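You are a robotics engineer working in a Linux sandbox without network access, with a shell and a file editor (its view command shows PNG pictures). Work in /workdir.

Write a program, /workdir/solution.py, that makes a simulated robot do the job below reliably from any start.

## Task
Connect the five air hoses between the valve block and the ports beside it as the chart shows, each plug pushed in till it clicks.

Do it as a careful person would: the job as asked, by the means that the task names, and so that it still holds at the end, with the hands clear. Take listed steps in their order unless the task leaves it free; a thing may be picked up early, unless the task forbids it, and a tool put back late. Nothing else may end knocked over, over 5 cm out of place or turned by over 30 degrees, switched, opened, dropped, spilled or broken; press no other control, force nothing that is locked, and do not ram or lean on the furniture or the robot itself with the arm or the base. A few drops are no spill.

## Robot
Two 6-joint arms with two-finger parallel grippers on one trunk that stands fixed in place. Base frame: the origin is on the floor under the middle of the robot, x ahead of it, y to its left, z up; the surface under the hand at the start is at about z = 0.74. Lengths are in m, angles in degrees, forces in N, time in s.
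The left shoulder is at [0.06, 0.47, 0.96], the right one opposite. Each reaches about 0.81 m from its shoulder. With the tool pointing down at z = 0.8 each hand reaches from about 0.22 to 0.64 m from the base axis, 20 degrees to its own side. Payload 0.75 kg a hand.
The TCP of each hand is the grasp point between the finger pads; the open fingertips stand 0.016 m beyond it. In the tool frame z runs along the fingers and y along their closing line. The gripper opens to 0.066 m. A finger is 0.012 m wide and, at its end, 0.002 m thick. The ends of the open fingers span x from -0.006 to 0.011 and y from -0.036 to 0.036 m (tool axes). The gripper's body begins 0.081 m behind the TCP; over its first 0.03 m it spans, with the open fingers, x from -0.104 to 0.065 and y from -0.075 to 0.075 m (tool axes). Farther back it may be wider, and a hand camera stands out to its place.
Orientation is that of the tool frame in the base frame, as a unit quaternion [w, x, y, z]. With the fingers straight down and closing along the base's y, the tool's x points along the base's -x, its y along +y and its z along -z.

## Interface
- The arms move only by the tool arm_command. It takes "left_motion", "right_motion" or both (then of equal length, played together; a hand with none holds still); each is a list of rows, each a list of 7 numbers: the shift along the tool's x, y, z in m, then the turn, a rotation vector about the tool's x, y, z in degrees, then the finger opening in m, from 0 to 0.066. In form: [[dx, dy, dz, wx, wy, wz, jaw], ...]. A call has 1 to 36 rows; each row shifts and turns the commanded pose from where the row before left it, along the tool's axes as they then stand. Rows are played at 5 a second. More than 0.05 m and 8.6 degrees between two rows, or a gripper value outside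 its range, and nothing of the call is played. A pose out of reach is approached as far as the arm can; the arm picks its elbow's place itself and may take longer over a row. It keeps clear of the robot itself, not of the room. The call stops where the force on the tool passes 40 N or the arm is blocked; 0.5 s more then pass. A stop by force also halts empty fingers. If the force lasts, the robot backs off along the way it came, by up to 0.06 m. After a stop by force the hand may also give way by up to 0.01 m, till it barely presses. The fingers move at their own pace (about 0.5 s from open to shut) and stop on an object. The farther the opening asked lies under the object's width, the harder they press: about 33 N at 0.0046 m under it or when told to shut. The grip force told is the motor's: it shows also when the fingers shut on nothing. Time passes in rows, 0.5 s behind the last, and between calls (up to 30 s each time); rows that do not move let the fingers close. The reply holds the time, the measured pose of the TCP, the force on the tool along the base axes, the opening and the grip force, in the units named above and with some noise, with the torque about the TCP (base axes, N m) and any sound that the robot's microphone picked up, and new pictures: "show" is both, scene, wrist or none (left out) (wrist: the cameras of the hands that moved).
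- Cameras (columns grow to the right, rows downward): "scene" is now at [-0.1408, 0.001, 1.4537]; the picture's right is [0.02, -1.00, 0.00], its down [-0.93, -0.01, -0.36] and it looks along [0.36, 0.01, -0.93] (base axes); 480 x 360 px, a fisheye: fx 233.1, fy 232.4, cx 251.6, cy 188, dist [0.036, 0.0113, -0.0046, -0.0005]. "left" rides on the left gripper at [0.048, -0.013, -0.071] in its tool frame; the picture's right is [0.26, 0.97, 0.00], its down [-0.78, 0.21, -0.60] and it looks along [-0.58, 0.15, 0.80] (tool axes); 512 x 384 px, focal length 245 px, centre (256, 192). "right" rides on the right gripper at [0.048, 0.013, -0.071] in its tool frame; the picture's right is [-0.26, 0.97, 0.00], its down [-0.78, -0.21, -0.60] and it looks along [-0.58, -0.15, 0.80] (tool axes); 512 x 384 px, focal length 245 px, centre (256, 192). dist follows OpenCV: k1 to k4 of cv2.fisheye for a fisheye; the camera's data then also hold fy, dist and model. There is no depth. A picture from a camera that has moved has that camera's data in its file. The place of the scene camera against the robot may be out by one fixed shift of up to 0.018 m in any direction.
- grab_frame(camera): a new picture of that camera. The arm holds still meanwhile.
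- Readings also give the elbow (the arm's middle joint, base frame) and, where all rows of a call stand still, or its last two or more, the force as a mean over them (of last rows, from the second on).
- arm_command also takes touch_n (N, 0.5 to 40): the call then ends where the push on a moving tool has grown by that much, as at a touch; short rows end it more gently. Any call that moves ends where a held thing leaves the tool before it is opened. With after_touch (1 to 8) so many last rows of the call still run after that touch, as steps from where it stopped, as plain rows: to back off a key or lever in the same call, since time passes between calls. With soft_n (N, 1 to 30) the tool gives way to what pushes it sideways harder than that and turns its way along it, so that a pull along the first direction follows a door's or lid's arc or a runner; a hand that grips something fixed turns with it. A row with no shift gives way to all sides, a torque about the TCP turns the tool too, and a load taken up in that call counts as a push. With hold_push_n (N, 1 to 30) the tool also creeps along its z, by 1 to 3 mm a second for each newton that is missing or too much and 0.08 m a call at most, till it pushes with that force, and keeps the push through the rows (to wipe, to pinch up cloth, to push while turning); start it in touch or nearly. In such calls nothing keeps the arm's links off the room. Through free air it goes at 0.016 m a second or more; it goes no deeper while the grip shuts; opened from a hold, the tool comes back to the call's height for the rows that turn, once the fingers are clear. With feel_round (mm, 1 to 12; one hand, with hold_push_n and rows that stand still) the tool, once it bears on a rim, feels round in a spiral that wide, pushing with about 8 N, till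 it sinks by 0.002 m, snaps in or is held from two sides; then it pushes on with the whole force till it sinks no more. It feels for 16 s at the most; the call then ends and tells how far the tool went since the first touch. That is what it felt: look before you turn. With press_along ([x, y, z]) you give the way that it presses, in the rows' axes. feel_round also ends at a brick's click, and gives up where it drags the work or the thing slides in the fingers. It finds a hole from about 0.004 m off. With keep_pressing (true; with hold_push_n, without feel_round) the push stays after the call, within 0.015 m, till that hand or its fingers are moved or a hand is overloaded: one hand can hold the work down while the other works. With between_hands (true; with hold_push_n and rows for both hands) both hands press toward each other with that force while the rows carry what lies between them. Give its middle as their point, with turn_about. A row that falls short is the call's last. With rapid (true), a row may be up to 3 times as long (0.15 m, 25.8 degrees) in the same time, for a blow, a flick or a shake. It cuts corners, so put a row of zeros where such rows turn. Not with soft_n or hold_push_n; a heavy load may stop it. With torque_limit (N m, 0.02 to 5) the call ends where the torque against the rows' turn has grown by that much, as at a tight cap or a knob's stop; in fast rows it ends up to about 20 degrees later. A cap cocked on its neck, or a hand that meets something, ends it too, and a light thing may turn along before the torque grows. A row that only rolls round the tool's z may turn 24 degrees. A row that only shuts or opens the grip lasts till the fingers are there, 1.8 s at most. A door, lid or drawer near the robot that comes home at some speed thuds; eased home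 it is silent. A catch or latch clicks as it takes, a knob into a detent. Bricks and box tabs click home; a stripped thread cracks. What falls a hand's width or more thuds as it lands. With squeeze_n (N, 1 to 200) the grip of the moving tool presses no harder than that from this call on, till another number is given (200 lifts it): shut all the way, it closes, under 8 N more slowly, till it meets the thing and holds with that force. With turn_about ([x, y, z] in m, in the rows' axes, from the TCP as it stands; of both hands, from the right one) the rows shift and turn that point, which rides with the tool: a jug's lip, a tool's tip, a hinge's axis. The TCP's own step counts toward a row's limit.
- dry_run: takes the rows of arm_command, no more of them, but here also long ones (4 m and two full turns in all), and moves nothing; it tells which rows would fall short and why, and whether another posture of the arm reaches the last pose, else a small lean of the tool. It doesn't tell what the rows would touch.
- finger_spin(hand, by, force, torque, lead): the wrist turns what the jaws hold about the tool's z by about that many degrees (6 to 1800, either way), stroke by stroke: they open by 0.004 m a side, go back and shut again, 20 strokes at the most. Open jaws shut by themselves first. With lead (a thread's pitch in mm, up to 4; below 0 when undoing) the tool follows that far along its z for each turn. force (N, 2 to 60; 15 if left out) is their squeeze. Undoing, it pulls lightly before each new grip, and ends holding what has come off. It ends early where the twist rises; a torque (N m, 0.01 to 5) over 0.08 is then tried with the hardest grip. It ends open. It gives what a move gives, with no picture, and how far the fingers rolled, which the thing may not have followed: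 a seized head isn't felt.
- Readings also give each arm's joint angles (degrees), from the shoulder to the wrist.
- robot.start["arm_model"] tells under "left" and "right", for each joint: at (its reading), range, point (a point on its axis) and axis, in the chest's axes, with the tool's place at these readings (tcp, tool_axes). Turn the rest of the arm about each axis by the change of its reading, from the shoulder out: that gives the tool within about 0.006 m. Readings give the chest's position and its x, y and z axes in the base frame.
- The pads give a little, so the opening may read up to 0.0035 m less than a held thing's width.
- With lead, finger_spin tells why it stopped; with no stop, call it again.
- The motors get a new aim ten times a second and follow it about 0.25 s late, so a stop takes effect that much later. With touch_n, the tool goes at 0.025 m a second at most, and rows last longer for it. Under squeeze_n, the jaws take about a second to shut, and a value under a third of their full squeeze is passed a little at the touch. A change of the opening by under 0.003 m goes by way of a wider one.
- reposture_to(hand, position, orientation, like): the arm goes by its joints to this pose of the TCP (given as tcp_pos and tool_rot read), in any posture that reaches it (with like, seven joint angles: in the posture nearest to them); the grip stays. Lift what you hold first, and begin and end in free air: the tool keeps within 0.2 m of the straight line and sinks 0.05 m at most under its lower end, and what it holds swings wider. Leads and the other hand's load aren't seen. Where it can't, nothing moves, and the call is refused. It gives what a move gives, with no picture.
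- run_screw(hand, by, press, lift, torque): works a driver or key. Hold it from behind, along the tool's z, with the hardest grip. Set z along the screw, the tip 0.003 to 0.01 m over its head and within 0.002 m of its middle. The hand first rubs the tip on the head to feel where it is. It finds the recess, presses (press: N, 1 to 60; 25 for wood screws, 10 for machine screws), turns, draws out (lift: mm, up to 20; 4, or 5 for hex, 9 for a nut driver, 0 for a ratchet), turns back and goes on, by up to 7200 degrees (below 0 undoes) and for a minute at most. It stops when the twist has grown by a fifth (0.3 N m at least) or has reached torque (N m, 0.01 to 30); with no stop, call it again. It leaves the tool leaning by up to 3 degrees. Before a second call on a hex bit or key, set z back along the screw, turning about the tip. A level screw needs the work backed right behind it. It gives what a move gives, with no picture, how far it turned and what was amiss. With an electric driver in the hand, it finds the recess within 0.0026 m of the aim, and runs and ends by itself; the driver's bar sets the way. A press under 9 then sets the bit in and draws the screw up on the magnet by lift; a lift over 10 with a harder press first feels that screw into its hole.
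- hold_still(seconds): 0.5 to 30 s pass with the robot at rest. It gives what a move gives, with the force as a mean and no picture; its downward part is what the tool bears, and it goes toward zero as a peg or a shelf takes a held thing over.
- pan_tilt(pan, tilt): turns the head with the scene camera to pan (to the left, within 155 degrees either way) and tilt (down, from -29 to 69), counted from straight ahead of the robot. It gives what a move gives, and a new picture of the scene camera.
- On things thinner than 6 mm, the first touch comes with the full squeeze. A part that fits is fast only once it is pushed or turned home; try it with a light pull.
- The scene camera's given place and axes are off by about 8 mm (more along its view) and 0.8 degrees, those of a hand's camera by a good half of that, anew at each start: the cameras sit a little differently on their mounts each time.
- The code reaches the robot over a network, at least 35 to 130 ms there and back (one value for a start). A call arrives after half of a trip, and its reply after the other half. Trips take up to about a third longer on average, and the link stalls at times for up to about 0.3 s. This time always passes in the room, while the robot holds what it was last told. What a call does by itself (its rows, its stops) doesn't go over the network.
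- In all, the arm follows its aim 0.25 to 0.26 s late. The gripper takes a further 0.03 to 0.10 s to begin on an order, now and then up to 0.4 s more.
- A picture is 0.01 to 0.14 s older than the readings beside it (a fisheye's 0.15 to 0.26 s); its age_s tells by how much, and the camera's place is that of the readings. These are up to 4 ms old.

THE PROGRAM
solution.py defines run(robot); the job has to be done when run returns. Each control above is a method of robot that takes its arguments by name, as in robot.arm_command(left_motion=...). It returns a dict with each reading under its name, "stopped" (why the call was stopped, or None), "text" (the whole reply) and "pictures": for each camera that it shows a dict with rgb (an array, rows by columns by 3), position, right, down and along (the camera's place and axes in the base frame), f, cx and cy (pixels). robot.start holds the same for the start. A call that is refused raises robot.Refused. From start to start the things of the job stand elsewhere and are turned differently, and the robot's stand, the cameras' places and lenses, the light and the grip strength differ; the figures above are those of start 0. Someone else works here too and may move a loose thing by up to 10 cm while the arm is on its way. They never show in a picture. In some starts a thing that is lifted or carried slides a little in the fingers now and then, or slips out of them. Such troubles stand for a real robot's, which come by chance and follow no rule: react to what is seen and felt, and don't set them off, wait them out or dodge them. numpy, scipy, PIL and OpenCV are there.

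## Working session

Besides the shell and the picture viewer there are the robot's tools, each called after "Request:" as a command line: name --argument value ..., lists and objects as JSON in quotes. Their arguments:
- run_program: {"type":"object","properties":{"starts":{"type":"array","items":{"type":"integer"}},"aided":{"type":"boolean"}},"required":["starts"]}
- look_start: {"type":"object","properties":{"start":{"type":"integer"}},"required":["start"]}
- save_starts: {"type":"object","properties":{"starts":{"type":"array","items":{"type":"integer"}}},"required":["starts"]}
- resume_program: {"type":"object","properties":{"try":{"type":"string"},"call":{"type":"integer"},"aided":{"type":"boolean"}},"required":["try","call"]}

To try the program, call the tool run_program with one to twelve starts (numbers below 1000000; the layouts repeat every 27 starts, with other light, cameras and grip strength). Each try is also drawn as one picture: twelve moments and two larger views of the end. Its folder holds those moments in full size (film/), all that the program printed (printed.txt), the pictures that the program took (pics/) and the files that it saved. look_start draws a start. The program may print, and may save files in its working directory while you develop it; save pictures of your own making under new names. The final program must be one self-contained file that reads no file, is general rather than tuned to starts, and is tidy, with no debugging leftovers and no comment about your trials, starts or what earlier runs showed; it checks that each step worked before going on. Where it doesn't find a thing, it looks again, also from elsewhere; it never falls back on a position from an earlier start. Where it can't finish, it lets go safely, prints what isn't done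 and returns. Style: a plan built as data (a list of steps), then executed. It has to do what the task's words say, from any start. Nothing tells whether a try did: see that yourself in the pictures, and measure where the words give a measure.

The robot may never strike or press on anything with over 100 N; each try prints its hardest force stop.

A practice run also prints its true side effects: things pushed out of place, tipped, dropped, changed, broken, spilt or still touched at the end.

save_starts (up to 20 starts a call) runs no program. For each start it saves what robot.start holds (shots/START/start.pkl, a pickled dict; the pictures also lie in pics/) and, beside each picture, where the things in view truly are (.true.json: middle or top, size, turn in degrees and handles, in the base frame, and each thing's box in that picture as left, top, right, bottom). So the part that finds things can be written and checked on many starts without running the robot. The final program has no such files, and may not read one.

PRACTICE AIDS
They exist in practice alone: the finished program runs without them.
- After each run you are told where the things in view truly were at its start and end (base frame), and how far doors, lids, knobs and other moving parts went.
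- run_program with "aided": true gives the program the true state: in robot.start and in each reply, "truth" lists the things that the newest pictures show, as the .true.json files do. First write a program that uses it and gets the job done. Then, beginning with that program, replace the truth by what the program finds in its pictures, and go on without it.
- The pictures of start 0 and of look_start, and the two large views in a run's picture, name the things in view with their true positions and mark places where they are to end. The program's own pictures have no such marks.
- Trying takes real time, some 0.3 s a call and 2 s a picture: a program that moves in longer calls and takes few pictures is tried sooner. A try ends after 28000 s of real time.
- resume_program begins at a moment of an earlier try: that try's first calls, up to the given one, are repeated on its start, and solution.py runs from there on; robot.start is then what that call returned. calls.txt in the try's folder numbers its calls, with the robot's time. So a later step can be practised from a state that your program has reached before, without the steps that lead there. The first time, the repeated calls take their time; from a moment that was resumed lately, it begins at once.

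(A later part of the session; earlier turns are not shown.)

View /workdir/v/a.png

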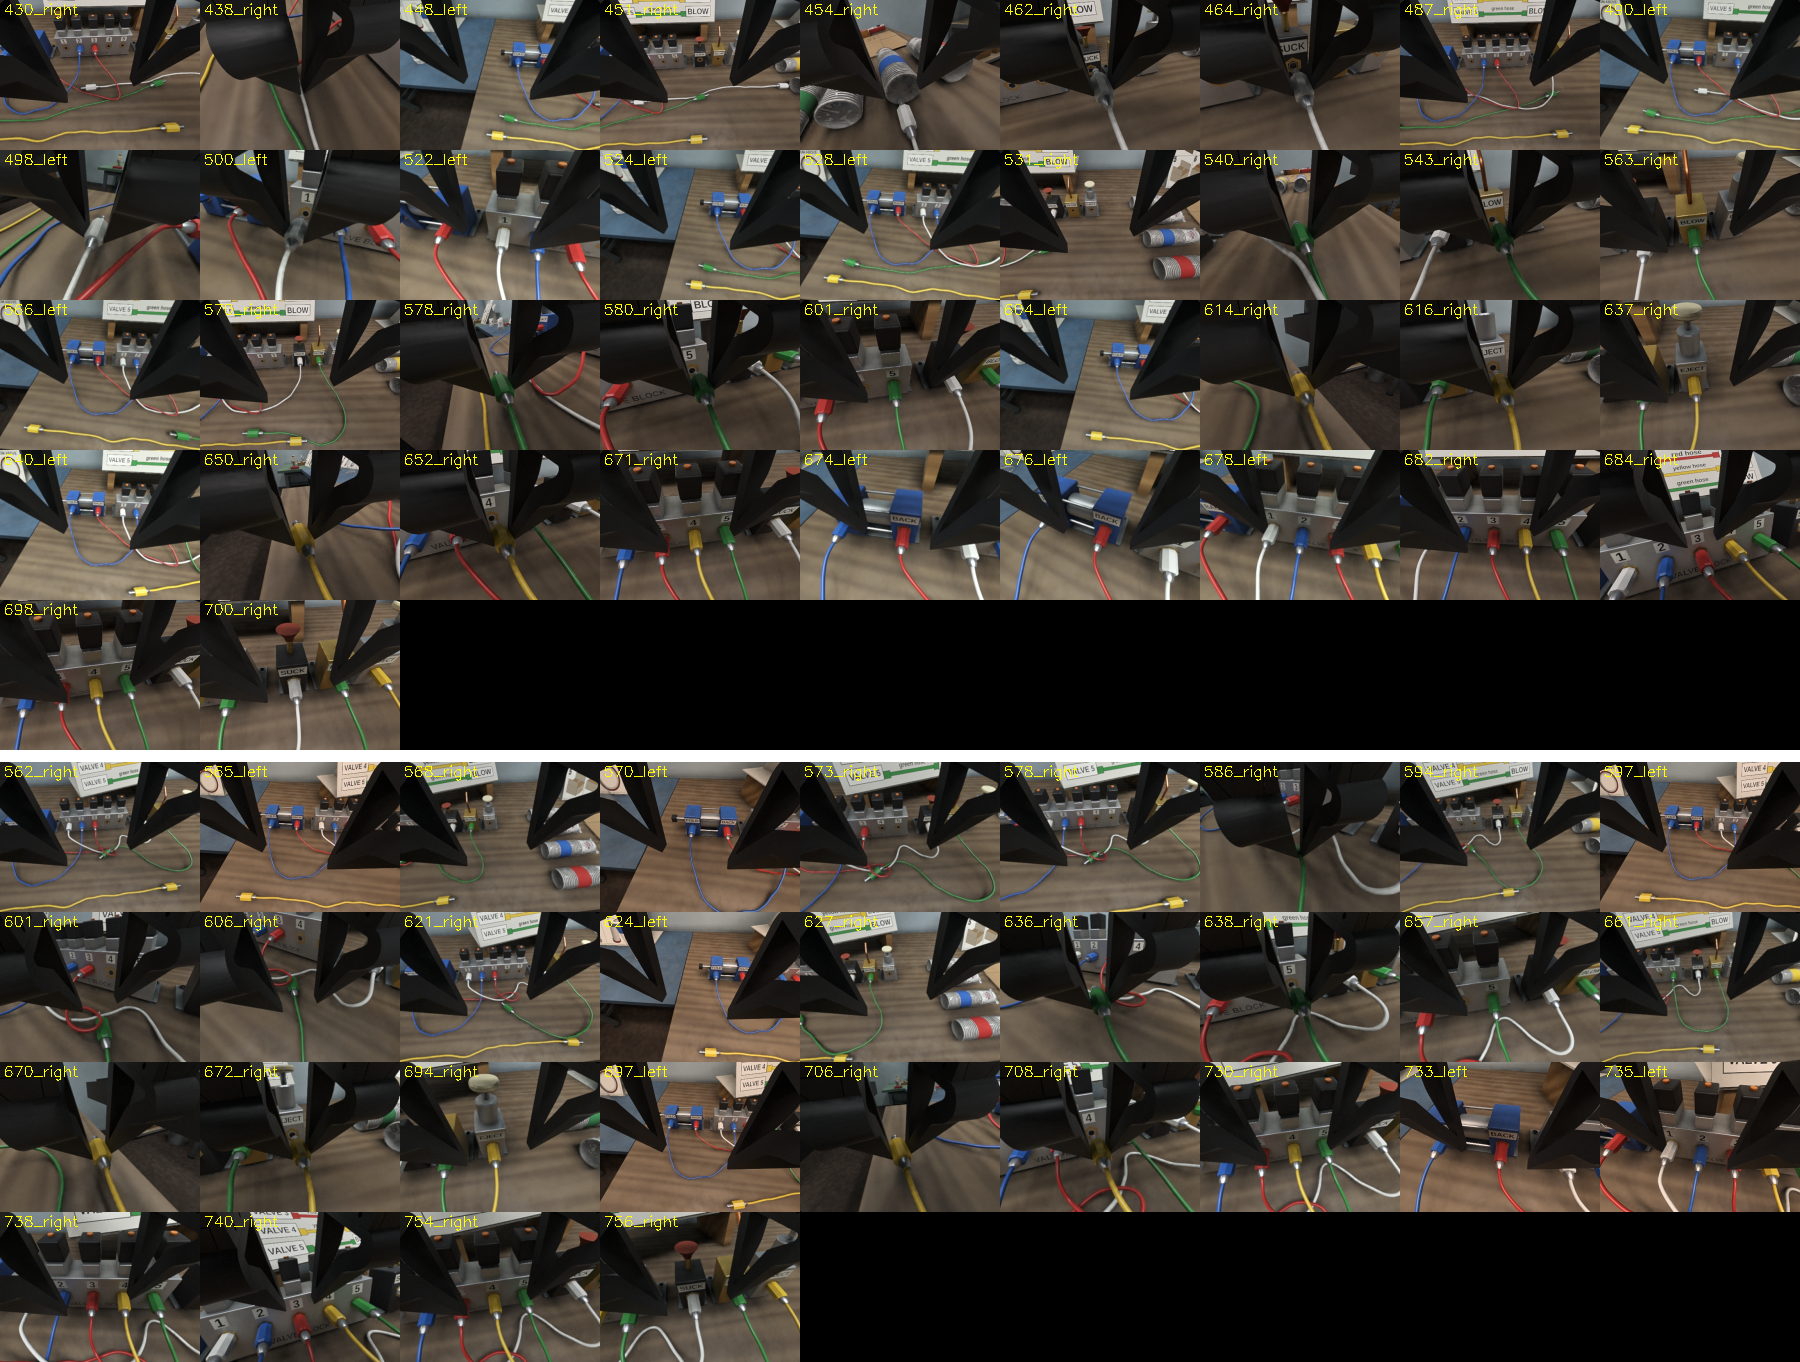

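Request:
run_program --starts '[257,258,259,260,353,277,282,283,274,267,271,308]'

```text
start 257: the program ran to its end; ended at 1137 s after 514 calls; force stops 0; side effects: none; picture: runs/042_start257/film.png
truly, at the start (base frame, m): blue air hose middle [0.476, 0.071, 0.743]; blue hose plug middle [0.48, 0.304, 0.748], turned 179.0 degrees; blue hose plug middle [0.471, -0.162, 0.748], turned 179.0 degrees; white air hose middle [0.377, -0.048, 0.743]; white hose plug middle [0.392, 0.184, 0.748], turned 177.0 degrees; white hose plug middle [0.363, -0.281, 0.748], turned 176.0 degrees; red air hose middle [0.438, -0.068, 0.743]; red hose plug middle [0.465, 0.164, 0.748], turned 172.0 degrees; red hose plug middle [0.408, -0.298, 0.748], turned 172.0 degrees; green air hose middle [0.314, -0.065, 0.743]; green hose plug middle [0.34, 0.166, 0.748], turned 174.0 degrees; green hose plug middle [0.288, -0.297, 0.748], turned 174.0 degrees; yellow air hose middle [0.311, 0.088, 0.743]; yellow hose plug middle [0.345, 0.318, 0.748], turned 172.0 degrees; yellow hose plug middle [0.277, -0.143, 0.748], turned 172.0 degrees
truly, at the end (base frame, m): blue air hose middle [0.389, 0.179, 0.762]; blue hose plug middle [0.499, 0.075, 0.785], turned -90.0 degrees; white air hose middle [0.396, -0.013, 0.759]; white hose plug middle [0.499, 0.12, 0.785], turned 90.0 degrees; red air hose middle [0.384, 0.107, 0.76]; red hose plug middle [0.499, 0.205, 0.785], turned 90.0 degrees; red hose plug middle [0.499, 0.03, 0.785], turned -90.0 degrees; green air hose middle [0.388, -0.121, 0.761]; green hose plug middle [0.499, -0.06, 0.785], turned 89.0 degrees; yellow air hose middle [0.393, -0.142, 0.762]; yellow hose plug middle [0.499, -0.015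, 0.785], turned 89.0 degrees; yellow hose plug middle [0.499, -0.275, 0.785], turned -90.0 degrees; red-banded pack middle [0.307, -0.524, 0.765], turned 0.0 degrees; blue-banded pack middle [0.392, -0.524, 0.765], turned 0.0 degrees; yellow-banded pack middle [0.477, -0.524, 0.765], turned 0.0 degrees; green-banded pack middle [0.562, -0.524, 0.765], turned 0.0 degrees
  trouble: another hose lies between the fingers
  trouble: the fingers do not hold the thing
  trouble: something is in the fingers' way
  trouble: the fingers do not hold the thing
white hose: joins 1 and SUCK
blue hose: joins 2 and FOLD
red hose: joins 3 and BACK
yellow hose: joins 4 and EJECT
green hose: joins 5 and BLOW

start 258: the program ran to its end; ended at 965 s after 446 calls; force stops 0; side effects: none; picture: runs/042_start258/film.png
truly, at the start (base frame, m): blue air hose middle [0.454, 0.042, 0.743]; blue hose plug middle [0.445, 0.268, 0.748], turned 166.0 degrees; blue hose plug middle [0.473, -0.185, 0.748], turned 173.0 degrees; white air hose middle [0.443, -0.049, 0.744]; white hose plug middle [0.481, 0.18, 0.748], turned 168.0 degrees; white hose plug middle [0.422, -0.281, 0.748], turned 172.0 degrees; red air hose middle [0.368, 0.066, 0.743]; red hose plug middle [0.386, 0.299, 0.748], turned 175.0 degrees; red hose plug middle [0.349, -0.166, 0.748], turned 175.0 degrees; green air hose middle [0.382, -0.044, 0.743]; green hose plug middle [0.389, 0.189, 0.748], turned 178.0 degrees; green hose plug middle [0.375, -0.277, 0.748], turned 178.0 degrees; yellow air hose middle [0.321, 0.098, 0.743]; yellow hose plug middle [0.346, 0.329, 0.748], turned 174.0 degrees; yellow hose plug middle [0.296, -0.134, 0.748], turned 174.0 degrees
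truly, at the end (base frame, m): blue air hose middle [0.39, 0.127, 0.761]; blue hose plug middle [0.499, 0.025, 0.785], turned -90.0 degrees; white air hose middle [0.396, -0.064, 0.761]; white hose plug middle [0.499, 0.07, 0.785], turned 90.0 degrees; red air hose middle [0.383, 0.059, 0.76]; red hose plug middle [0.499, 0.155, 0.785], turned 90.0 degrees; red hose plug middle [0.499, -0.02, 0.785], turned -90.0 degrees; green air hose middle [0.388, -0.213, 0.765]; green hose plug middle [0.499, -0.11, 0.785], turned -95.0 degrees; green hose plug middle [0.499, -0.26, 0.785], turned -90.0 degrees; yellow air hose middle [0.393, -0.198, 0.76]; yellow hose plug middle [0.499, -0.065, 0.785], turned 90.0 degrees; yellow hose plug middle [0.499, -0.325, 0.785], turned -90.0 degrees; red-banded pack middle [0.307, -0.574, 0.765], turned 0.0 degrees; blue-banded pack middle [0.392, -0.574, 0.765], turned 0.0 degrees; yellow-banded pack middle [0.477, -0.574, 0.765], turned 0.0 degrees
  trouble: the white plug is no longer where it was seen
white hose: joins 1 and SUCK
blue hose: joins 2 and FOLD
red hose: joins 3 and BACK
yellow hose: joins 4 and EJECT
green hose: joins 5 and BLOW

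start 259: the program ran to its end; ended at 1063 s after 476 calls; force stops 0; side effects: none; picture: runs/042_start259/film.png
truly, at the start (base frame, m): blue air hose middle [0.477, 0.029, 0.745]; blue hose plug middle [0.491, 0.261, 0.748], turned 176.0 degrees; blue hose plug middle [0.474, -0.205, 0.748], turned 179.0 degrees; white air hose middle [0.434, -0.061, 0.743]; white hose plug middle [0.462, 0.163, 0.748], turned 156.0 degrees; white hose plug middle [0.453, -0.291, 0.748], turned 179.0 degrees; red air hose middle [0.359, 0.085, 0.743]; red hose plug middle [0.34, 0.318, 0.748], turned -175.0 degrees; red hose plug middle [0.378, -0.147, 0.748], turned -175.0 degrees; green air hose middle [0.343, -0.033, 0.743]; green hose plug middle [0.319, 0.199, 0.748], turned -174.0 degrees; green hose plug middle [0.368, -0.264, 0.748], turned -174.0 degrees; yellow air hose middle [0.282, 0.076, 0.743]; yellow hose plug middle [0.299, 0.308, 0.748], turned 176.0 degrees; yellow hose plug middle [0.264, -0.157, 0.748], turned 176.0 degrees
truly, at the end (base frame, m): blue air hose middle [0.389, 0.177, 0.766]; blue hose plug middle [0.499, 0.295, 0.785], turned 91.0 degrees; blue hose plug middle [0.499, 0.075, 0.785], turned -90.0 degrees; white air hose middle [0.395, -0.011, 0.759]; white hose plug middle [0.499, 0.12, 0.785], turned 90.0 degrees; red air hose middle [0.384, 0.113, 0.759]; red hose plug middle [0.499, 0.205, 0.785], turned 90.0 degrees; red hose plug middle [0.499, 0.03, 0.785], turned -90.0 degrees; green air hose middle [0.388, -0.121, 0.761]; green hose plug middle [0.499, -0.06, 0.785], turned 90.0 degrees; yellow air hose middle [0.393, -0.143, 0.762]; yellow hose plug middle [0.499, -0.015, 0.785], turned 90.0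 degrees; yellow hose plug middle [0.499, -0.275, 0.785], turned -90.0 degrees; red-banded pack middle [0.307, -0.524, 0.765], turned 0.0 degrees; blue-banded pack middle [0.392, -0.524, 0.765], turned 0.0 degrees; yellow-banded pack middle [0.477, -0.524, 0.765], turned 0.0 degrees
  trouble: the white plug is no longer where it was seen
white hose: joins 1 and SUCK
blue hose: joins 2 and FOLD
red hose: joins 3 and BACK
yellow hose: joins 4 and EJECT
green hose: joins 5 and BLOW

start 260: the program ran to its end; ended at 1327 s after 585 calls; force stops 0; side effects: none; picture: runs/042_start260/film.png
truly, at the start (base frame, m): blue air hose middle [0.492, 0.17, 0.743]; blue hose plug middle [0.504, 0.402, 0.748], turned 176.0 degrees; blue hose plug middle [0.491, -0.063, 0.748], turned -178.0 degrees; white air hose middle [0.475, -0.044, 0.744]; white hose plug middle [0.501, 0.188, 0.748], turned 174.0 degrees; white hose plug middle [0.453, -0.276, 0.748], turned 175.0 degrees; red air hose middle [0.433, 0.059, 0.743]; red hose plug middle [0.465, 0.286, 0.748], turned -179.0 degrees; red hose plug middle [0.335, -0.147, 0.748], turned 146.0 degrees; green air hose middle [0.362, 0.1, 0.743]; green hose plug middle [0.384, 0.331, 0.748], turned 176.0 degrees; green hose plug middle [0.31, -0.125, 0.748], turned 159.0 degrees; yellow air hose middle [0.274, 0.183, 0.743]; yellow hose plug middle [0.265, 0.416, 0.748], turned -178.0 degrees; yellow hose plug middle [0.283, -0.05, 0.748], turned -178.0 degrees; air line chart middle [0.701, 0.155, 0.923], turned -83.0 degrees
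truly, at the end (base frame, m): blue air hose middle [0.389, 0.235, 0.76]; blue hose plug middle [0.499, 0.125, 0.785], turned -90.0 degrees; white air hose middle [0.396, 0.03, 0.76]; white hose plug middle [0.499, 0.17, 0.785], turned 90.0 degrees; white hose plug middle [0.499, -0.095, 0.785], turned -90.0 degrees; red air hose middle [0.387, 0.156, 0.76]; red hose plug middle [0.499, 0.08, 0.785], turned -90.0 degrees; green air hose middle [0.382, -0.088, 0.76]; green hose plug middle [0.499, -0.01, 0.785], turned 90.0 degrees; green hose plug middle [0.499, -0.16, 0.785], turned -90.0 degrees; yellow air hose middle [0.393, -0.095, 0.765]; yellow hose plug middle [0.499, 0.035, 0.785], turned 90.0 degrees; yellow hose plug middle [0.499, -0.225, 0.785], turned -90.0 degrees; red-banded pack middle [0.307, -0.474, 0.765], turned 0.0 degrees; blue-banded pack middle [0.392, -0.474, 0.765], turned 0.0 degrees; yellow-banded pack middle [0.477, -0.474, 0.765], turned 0.0 degrees
  trouble: no hand can get at the plug
  trouble: the blue plug is no longer where it was seen
white hose: joins 1 and SUCK
blue hose: joins 2 and FOLD
red hose: joins 3 and BACK
yellow hose: joins 4 and EJECT
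green hose: joins 5 and BLOW

start 353: the program ran to its end; ended at 1125 s after 510 calls; force stops 0; side effects: none; picture: runs/042_start353/film.png
truly, at the start (base frame, m): blue air hose middle [0.536, -0.12, 0.743]; blue hose plug middle [0.552, 0.112, 0.748], turned 176.0 degrees; blue hose plug middle [0.519, -0.353, 0.748], turned 176.0 degrees; white air hose middle [0.48, -0.129, 0.743]; white hose plug middle [0.476, 0.104, 0.748], turned -179.0 degrees; white hose plug middle [0.485, -0.362, 0.748], turned -179.0 degrees; red air hose middle [0.413, -0.046, 0.743]; red hose plug middle [0.417, 0.187, 0.748], turned 179.0 degrees; red hose plug middle [0.409, -0.279, 0.748], turned 179.0 degrees; green air hose middle [0.358, -0.244, 0.743]; green hose plug middle [0.387, -0.013, 0.748], turned 173.0 degrees; green hose plug middle [0.329, -0.475, 0.748], turned 173.0 degrees; yellow air hose middle [0.332, -0.125, 0.743]; yellow hose plug middle [0.336, 0.108, 0.748], turned 179.0 degrees; yellow hose plug middle [0.328, -0.358, 0.748], turned 179.0 degrees
truly, at the end (base frame, m): blue air hose middle [0.438, 0.034, 0.762]; blue hose plug middle [0.549, 0.145, 0.785], turned 90.0 degrees; blue hose plug middle [0.549, -0.075, 0.785], turned -91.0 degrees; white air hose middle [0.446, -0.163, 0.759]; white hose plug middle [0.549, -0.03, 0.785], turned 90.0 degrees; white hose plug middle [0.549, -0.295, 0.785], turned -89.0 degrees; red air hose middle [0.433, -0.042, 0.762]; red hose plug middle [0.549, 0.055, 0.784], turned 90.0 degrees; green air hose middle [0.432, -0.292, 0.76]; green hose plug middle [0.549, -0.36, 0.785], turned -90.0 degrees; yellow air hose middle [0.443, -0.295, 0.765]; yellow hose plug middle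 [0.549, -0.425, 0.785], turned -90.0 degrees; red-banded pack middle [0.357, -0.674, 0.765], turned 0.0 degrees; five-cup stack middle [0.57, 0.53, 0.773], turned -115.0 degrees; blue-banded pack middle [0.442, -0.674, 0.765], turned 0.0 degrees; yellow-banded pack middle [0.527, -0.674, 0.765], turned 0.0 degrees
  trouble: the fingers do not hold the thing
white hose: joins 1 and SUCK
blue hose: joins 2 and FOLD
red hose: joins 3 and BACK
yellow hose: joins 4 and EJECT
green hose: joins 5 and BLOW

start 277: the program ran to its end; ended at 1327 s after 566 calls; force stops 0; side effects: none; picture: runs/042_start277/film.png
truly, at the start (base frame, m): blue air hose middle [0.498, -0.011, 0.744]; blue hose plug middle [0.516, 0.221, 0.748], turned 175.0 degrees; blue hose plug middle [0.463, -0.241, 0.748], turned 166.0 degrees; white air hose middle [0.487, -0.187, 0.743]; white hose plug middle [0.48, 0.045, 0.748], turned -179.0 degrees; white hose plug middle [0.493, -0.42, 0.748], turned -178.0 degrees; red air hose middle [0.38, -0.133, 0.743]; red hose plug middle [0.374, 0.097, 0.748], turned 174.0 degrees; red hose plug middle [0.384, -0.363, 0.748], turned 173.0 degrees; green air hose middle [0.41, -0.055, 0.744]; green hose plug middle [0.442, 0.173, 0.748], turned 178.0 degrees; green hose plug middle [0.337, -0.273, 0.748], turned 165.0 degrees; yellow air hose middle [0.294, -0.167, 0.743]; yellow hose plug middle [0.279, 0.066, 0.748], turned -176.0 degrees; yellow hose plug middle [0.309, -0.399, 0.748], turned -176.0 degrees
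truly, at the end (base frame, m): blue air hose middle [0.388, 0.037, 0.762]; blue hose plug middle [0.499, 0.145, 0.785], turned 90.0 degrees; blue hose plug middle [0.499, -0.075, 0.785], turned -90.0 degrees; white air hose middle [0.403, -0.18, 0.764]; white hose plug middle [0.499, -0.03, 0.785], turned -90.0 degrees; white hose plug middle [0.499, -0.295, 0.785], turned -89.0 degrees; red air hose middle [0.393, -0.059, 0.761]; red hose plug middle [0.499, 0.055, 0.785], turned 90.0 degrees; green air hose middle [0.381, -0.289, 0.76]; green hose plug middle [0.499, -0.36, 0.785], turned -90.0 degrees; yellow air hose middle [0.393, -0.295, 0.765]; yellow hose plug middle [0.499, -0.425, 0.785], turned -90.0 degrees; red-banded pack middle [0.307, -0.674, 0.765], turned 0.0 degrees; blue-banded pack middle [0.392, -0.674, 0.765], turned 0.0 degrees; stiff clear sleeve middle [0.64, 0.495, 0.819], turned -90.0 degrees; yellow-banded pack middle [0.477, -0.674, 0.765], turned 0.0 degrees
  trouble: the fingers do not hold the thing
  trouble: the blue plug is no longer where it was seen
white hose: joins 1 and SUCK
blue hose: joins 2 and FOLD
red hose: joins 3 and BACK
yellow hose: joins 4 and EJECT
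green hose: joins 5 and BLOW

start 282: the program ran to its end; ended at 1308 s after 557 calls; force stops 0; side effects: none; picture: runs/042_start282/film.png
truly, at the start (base frame, m): blue air hose middle [0.468, -0.008, 0.744]; blue hose plug middle [0.512, 0.22, 0.748], turned 170.0 degrees; blue hose plug middle [0.4, -0.23, 0.748], turned 158.0 degrees; white air hose middle [0.454, -0.204, 0.744]; white hose plug middle [0.486, 0.027, 0.748], turned 171.0 degrees; white hose plug middle [0.426, -0.435, 0.748], turned 175.0 degrees; red air hose middle [0.469, -0.126, 0.743]; red hose plug middle [0.471, 0.106, 0.748], turned 176.0 degrees; red hose plug middle [0.49, -0.357, 0.748], turned -172.0 degrees; green air hose middle [0.316, -0.2, 0.743]; green hose plug middle [0.337, 0.032, 0.748], turned 175.0 degrees; green hose plug middle [0.296, -0.432, 0.748], turned 175.0 degrees; yellow air hose middle [0.294, -0.052, 0.743]; yellow hose plug middle [0.307, 0.18, 0.748], turned 177.0 degrees; yellow hose plug middle [0.281, -0.285, 0.748], turned 177.0 degrees
truly, at the end (base frame, m): blue air hose middle [0.395, 0.023, 0.757]; blue hose plug middle [0.499, 0.145, 0.785], turned 90.0 degrees; white air hose middle [0.411, -0.179, 0.757]; white hose plug middle [0.499, -0.03, 0.785], turned 90.0 degrees; white hose plug middle [0.499, -0.295, 0.785], turned -90.0 degrees; red air hose middle [0.432, -0.087, 0.769]; red hose plug middle [0.499, 0.055, 0.785], turned -90.0 degrees; green air hose middle [0.388, -0.271, 0.761]; green hose plug middle [0.499, -0.36, 0.785], turned -90.0 degrees; yellow air hose middle [0.393, -0.294, 0.762]; yellow hose plug middle [0.499, -0.425, 0.785], turned -90.0 degrees; five-cup stack middle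 [0.52, 0.53, 0.773], turned -115.0 degrees; red-banded pack middle [0.307, -0.674, 0.765], turned 0.0 degrees; blue-banded pack middle [0.392, -0.674, 0.765], turned 0.0 degrees; stiff clear sleeve middle [0.64, 0.495, 0.819], turned -90.0 degrees; yellow-banded pack middle [0.477, -0.674, 0.765], turned 0.0 degrees
white hose: joins 1 and SUCK
blue hose: joins 2 and FOLD
red hose: joins 3 and BACK
yellow hose: joins 4 and EJECT
green hose: joins 5 and BLOW

start 283: the program ran to its end; ended at 1206 s after 517 calls; force stops 0; side effects: none; picture: runs/042_start283/film.png
truly, at the start (base frame, m): blue air hose middle [0.489, -0.082, 0.743]; blue hose plug middle [0.485, 0.151, 0.748], turned -178.0 degrees; white air hose middle [0.409, 0.027, 0.743]; white hose plug middle [0.417, 0.258, 0.748], turned -180.0 degrees; white hose plug middle [0.359, -0.197, 0.748], turned 157.0 degrees; red air hose middle [0.369, 0.006, 0.743]; red hose plug middle [0.359, 0.239, 0.748], turned -178.0 degrees; red hose plug middle [0.377, -0.227, 0.748], turned -177.0 degrees; green air hose middle [0.427, -0.177, 0.743]; green hose plug middle [0.466, 0.052, 0.748], turned 175.0 degrees; green hose plug middle [0.372, -0.404, 0.748], turned 166.0 degrees; yellow air hose middle [0.284, 0.028, 0.743]; yellow hose plug middle [0.278, 0.261, 0.748], turned -179.0 degrees; yellow hose plug middle [0.289, -0.205, 0.748], turned -179.0 degrees
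truly, at the end (base frame, m): blue air hose middle [0.388, 0.134, 0.76]; blue hose plug middle [0.499, 0.245, 0.785], turned 90.0 degrees; blue hose plug middle [0.499, 0.025, 0.785], turned -90.0 degrees; white air hose middle [0.395, -0.061, 0.76]; white hose plug middle [0.499, 0.07, 0.785], turned 91.0 degrees; red air hose middle [0.399, 0.028, 0.762]; red hose plug middle [0.499, 0.155, 0.785], turned -49.0 degrees; red hose plug middle [0.499, -0.02, 0.785], turned -90.0 degrees; green air hose middle [0.399, -0.146, 0.763]; green hose plug middle [0.499, -0.11, 0.785], turned 90.0 degrees; yellow air hose middle [0.396, -0.192, 0.764]; yellow hose plug middle [0.499, -0.065, 0.785], turned 90.0 degrees; yellow hose plug middle [0.499, -0.325, 0.785], turned -90.0 degrees; red-banded pack middle [0.307, -0.574, 0.765], turned 0.0 degrees; blue-banded pack middle [0.392, -0.576, 0.765], turned 0.0 degrees; yellow-banded pack middle [0.477, -0.574, 0.765], turned 0.0 degrees
  trouble: the right arm was stopped in row 2 (right hand): the held thing left the tool; the commanded pose is now the measured one
white hose: joins 1 and SUCK
blue hose: joins 2 and FOLD
red hose: joins 3 and BACK
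yellow hose: joins 4 and EJECT
green hose: joins 5 and BLOW

start 274: the program ran to its end; ended at 1543 s after 646 calls; force stops 0; side effects: none; picture: runs/042_start274/film.png
truly, at the start (base frame, m): blue air hose middle [0.469, 0.085, 0.743]; blue hose plug middle [0.473, 0.318, 0.748], turned 179.0 degrees; blue hose plug middle [0.465, -0.148, 0.748], turned 179.0 degrees; white air hose middle [0.433, -0.165, 0.743]; white hose plug middle [0.455, 0.067, 0.748], turned 178.0 degrees; white hose plug middle [0.401, -0.396, 0.748], turned 172.0 degrees; red air hose middle [0.431, 0.0, 0.744]; red hose plug middle [0.423, 0.233, 0.748], turned -179.0 degrees; red hose plug middle [0.466, -0.228, 0.748], turned -159.0 degrees; green air hose middle [0.354, 0.042, 0.743]; green hose plug middle [0.326, 0.274, 0.748], turned -173.0 degrees; green hose plug middle [0.383, -0.189, 0.748], turned -173.0 degrees; yellow air hose middle [0.278, 0.062, 0.743]; yellow hose plug middle [0.281, 0.295, 0.748], turned 179.0 degrees; yellow hose plug middle [0.276, -0.171, 0.748], turned 179.0 degrees
truly, at the end (base frame, m): blue air hose middle [0.396, 0.114, 0.769]; blue hose plug middle [0.499, 0.025, 0.784], turned -90.0 degrees; white air hose middle [0.402, -0.053, 0.765]; white hose plug middle [0.499, 0.07, 0.785], turned 90.0 degrees; red air hose middle [0.399, 0.027, 0.765]; red hose plug middle [0.499, 0.155, 0.785], turned -90.0 degrees; red hose plug middle [0.499, -0.02, 0.785], turned -89.0 degrees; green air hose middle [0.397, -0.223, 0.77]; yellow air hose middle [0.392, -0.195, 0.775]; yellow hose plug middle [0.499, -0.065, 0.785], turned 90.0 degrees; yellow hose plug middle [0.499, -0.325, 0.785], turned -90.0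 degrees; red-banded pack middle [0.307, -0.574, 0.765], turned 0.0 degrees; blue-banded pack middle [0.392, -0.575, 0.765], turned 0.0 degrees; yellow-banded pack middle [0.477, -0.574, 0.765], turned 0.0 degrees; green-banded pack middle [0.562, -0.574, 0.765], turned 0.0 degrees
  trouble: the blue plug is no longer where it was seen
  trouble: a connected hose lies between the fingers
  trouble: the white plug is no longer where it was seen
  trouble: the fingers do not hold the thing
  trouble: the fingers do not hold the thing
  trouble: the white plug is no longer where it was seen
white hose: joins 1 and SUCK
blue hose: joins 2 and FOLD
red hose: joins 3 and BACK
yellow hose: joins 4 and EJECT
green hose: joins 5 and BLOW

start 267: the program ran to its end; ended at 985 s after 446 calls; force stops 0; side effects: none; picture: runs/042_start267/film.png
truly, at the start (base frame, m): blue air hose middle [0.471, -0.063, 0.743]; blue hose plug middle [0.469, 0.17, 0.748], turned -179.0 degrees; blue hose plug middle [0.475, -0.295, 0.748], turned -173.0 degrees; white air hose middle [0.497, -0.207, 0.744]; white hose plug middle [0.453, 0.019, 0.748], turned -177.0 degrees; red air hose middle [0.414, -0.029, 0.743]; red hose plug middle [0.394, 0.204, 0.748], turned -175.0 degrees; red hose plug middle [0.434, -0.261, 0.748], turned -175.0 degrees; green air hose middle [0.383, -0.176, 0.744]; green hose plug middle [0.39, 0.056, 0.748], turned -174.0 degrees; green hose plug middle [0.364, -0.408, 0.748], turned 176.0 degrees; yellow air hose middle [0.381, -0.148, 0.743]; yellow hose plug middle [0.341, 0.075, 0.748], turned 173.0 degrees; yellow hose plug middle [0.423, -0.372, 0.748], turned 179.0 degrees
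truly, at the end (base frame, m): blue air hose middle [0.446, 0.019, 0.758]; blue hose plug middle [0.549, 0.145, 0.785], turned 90.0 degrees; blue hose plug middle [0.549, -0.075, 0.785], turned -90.0 degrees; white air hose middle [0.454, -0.175, 0.758]; white hose plug middle [0.549, -0.03, 0.785], turned 89.0 degrees; white hose plug middle [0.549, -0.295, 0.785], turned -90.0 degrees; red air hose middle [0.432, -0.032, 0.761]; red hose plug middle [0.549, 0.055, 0.785], turned 90.0 degrees; green air hose middle [0.438, -0.279, 0.759]; green hose plug middle [0.549, -0.36, 0.785], turned -90.0 degrees; yellow air hose middle [0.443, -0.29, 0.762]; yellow hose plug middle [0.549, -0.425, 0.785], turned -90.0 degrees; red-banded pack middle [0.357, -0.674, 0.765], turned 0.0 degrees; five-cup stack middle [0.57, 0.53, 0.773], turned -115.0 degrees; blue-banded pack middle [0.442, -0.674, 0.765], turned 0.0 degrees; yellow-banded pack middle [0.527, -0.674, 0.765], turned 0.0 degrees
white hose: joins 1 and SUCK
blue hose: joins 2 and FOLD
red hose: joins 3 and BACK
yellow hose: joins 4 and EJECT
green hose: joins 5 and BLOW

start 271: the program ran to its end; ended at 1040 s after 480 calls; force stops 0; side effects: none; picture: runs/042_start271/film.png
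truly, at the start (base frame, m): blue air hose middle [0.481, 0.16, 0.744]; blue hose plug middle [0.498, 0.392, 0.748], turned 178.0 degrees; blue hose plug middle [0.475, -0.07, 0.748], turned -170.0 degrees; white air hose middle [0.488, 0.087, 0.744]; white hose plug middle [0.486, 0.319, 0.748], turned 180.0 degrees; white hose plug middle [0.488, -0.145, 0.748], turned 179.0 degrees; red air hose middle [0.433, 0.063, 0.743]; red hose plug middle [0.414, 0.295, 0.748], turned -175.0 degrees; red hose plug middle [0.452, -0.169, 0.748], turned -175.0 degrees; green air hose middle [0.441, -0.063, 0.743]; green hose plug middle [0.43, 0.168, 0.752], turned -167.0 degrees; green hose plug middle [0.419, -0.295, 0.748], turned 173.0 degrees; yellow air hose middle [0.291, 0.174, 0.743]; yellow hose plug middle [0.291, 0.407, 0.748], turned 180.0 degrees; yellow hose plug middle [0.29, -0.059, 0.748], turned 180.0 degrees
truly, at the end (base frame, m): blue air hose middle [0.39, 0.223, 0.763]; blue hose plug middle [0.498, 0.125, 0.785], turned -90.0 degrees; white air hose middle [0.395, 0.036, 0.763]; white hose plug middle [0.499, 0.17, 0.785], turned 90.0 degrees; white hose plug middle [0.499, -0.095, 0.785], turned -90.0 degrees; red air hose middle [0.383, 0.165, 0.76]; red hose plug middle [0.499, 0.08, 0.785], turned -90.0 degrees; green air hose middle [0.388, -0.115, 0.761]; green hose plug middle [0.499, -0.01, 0.785], turned -90.0 degrees; yellow air hose middle [0.393, -0.097, 0.765]; yellow hose plug middle [0.499, 0.035, 0.785], turned 90.0 degrees; red-banded pack middle [0.307, -0.474, 0.765], turned 0.0 degrees; blue-banded pack middle [0.392, -0.474, 0.765], turned 0.0 degrees; yellow-banded pack middle [0.477, -0.474, 0.765], turned 0.0 degrees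; green-banded pack middle [0.562, -0.474, 0.765], turned 0.0 degrees; order carton left bottom flap middle [0.335, -0.71, 0.749], turned to 0.0 degrees (shut 90.0, open 0.0)
truly, parts that move: order carton left bottom flap turns from 90 (shut) to 0 (open) degrees: 0 at the start, 0 to 0 on the way, 0 at the end
white hose: joins 1 and SUCK
blue hose: joins 2 and FOLD
red hose: joins 3 and BACK
yellow hose: joins 4 and EJECT
green hose: joins 5 and BLOW

start 308: the program ran to its end; ended at 1189 s after 524 calls; force stops 0; side effects: none; picture: runs/042_start308/film.png
truly, at the start (base frame, m): blue air hose middle [0.456, 0.044, 0.743]; blue hose plug middle [0.469, 0.276, 0.748], turned 176.0 degrees; blue hose plug middle [0.44, -0.188, 0.748], turned 171.0 degrees; white air hose middle [0.45, -0.181, 0.744]; white hose plug middle [0.411, 0.047, 0.748], turned -178.0 degrees; white hose plug middle [0.497, -0.409, 0.748], turned -170.0 degrees; red air hose middle [0.434, -0.062, 0.745]; red hose plug middle [0.498, 0.157, 0.748], turned 180.0 degrees; red hose plug middle [0.34, -0.275, 0.748], turned 158.0 degrees; green air hose middle [0.374, -0.211, 0.743]; green hose plug middle [0.338, 0.019, 0.748], turned -173.0 degrees; green hose plug middle [0.41, -0.441, 0.748], turned -172.0 degrees; yellow air hose middle [0.374, -0.079, 0.743]; yellow hose plug middle [0.338, 0.15, 0.748], turned -168.0 degrees; yellow hose plug middle [0.431, -0.304, 0.748], turned -165.0 degrees
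truly, at the end (base frame, m): blue air hose middle [0.388, 0.084, 0.76]; blue hose plug middle [0.499, 0.195, 0.785], turned 90.0 degrees; blue hose plug middle [0.499, -0.025, 0.785], turned -90.0 degrees; white air hose middle [0.397, -0.122, 0.764]; white hose plug middle [0.499, 0.02, 0.785], turned 89.0 degrees; red air hose middle [0.387, -0.001, 0.762]; red hose plug middle [0.499, 0.105, 0.785], turned 35.0 degrees; red hose plug middle [0.499, -0.07, 0.785], turned -83.0 degrees; green air hose middle [0.379, -0.245, 0.762]; green hose plug middle [0.499, -0.31, 0.784], turned -91.0 degrees; yellow air hose middle [0.398, -0.233, 0.766]; yellow hose plug middle [0.499, -0.115, 0.785], turned 90.0 degrees; yellow hose plug middle [0.499, -0.375, 0.785], turned -88.0 degrees; red-banded pack middle [0.307, -0.624, 0.765], turned 0.0 degrees; blue-banded pack middle [0.392, -0.624, 0.765], turned 0.0 degrees; five-cup stack middle [0.52, 0.58, 0.773], turned -115.0 degrees
white hose: joins 1 and SUCK
blue hose: joins 2 and FOLD
red hose: joins 3 and BACK
yellow hose: joins 4 and EJECT
green hose: joins 5 and BLOW
```

```bash
cd /workdir && cmp solution.py final_040.py && python t_last.py a 042_start257 042_start258 042_start259 042_start260 042_start353 042_start277 && python t_last.py b 042_start282 042_start283 042_start274 042_start267 042_start271 042_start308; cat t_last.py
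```

```text
import sys,glob,cv2,numpy as np,os
rows=[]
for d in sys.argv[2:]:
    F=sorted([f for f in glob.glob(f'runs/{d}/pics/*.png') if 'scene' not in f],key=lambda f:int(os.path.basename(f).split('_')[0]))[-14:]
    ims=[]
    for f in F:
        im=cv2.imread(f); s=1 if 'left' in f else -1
        cx=256-s*15
        im=im[100:320,cx-66:cx+66].copy(); cv2.putText(im,d[9:]+' '+os.path.basename(f)[:5],(2,12),0,.42,(0,255,255),1); ims.append(im)
    rows.append(np.hstack(ims))
cv2.imwrite(f'v/{sys.argv[1]}.png',np.vstack(rows))
```

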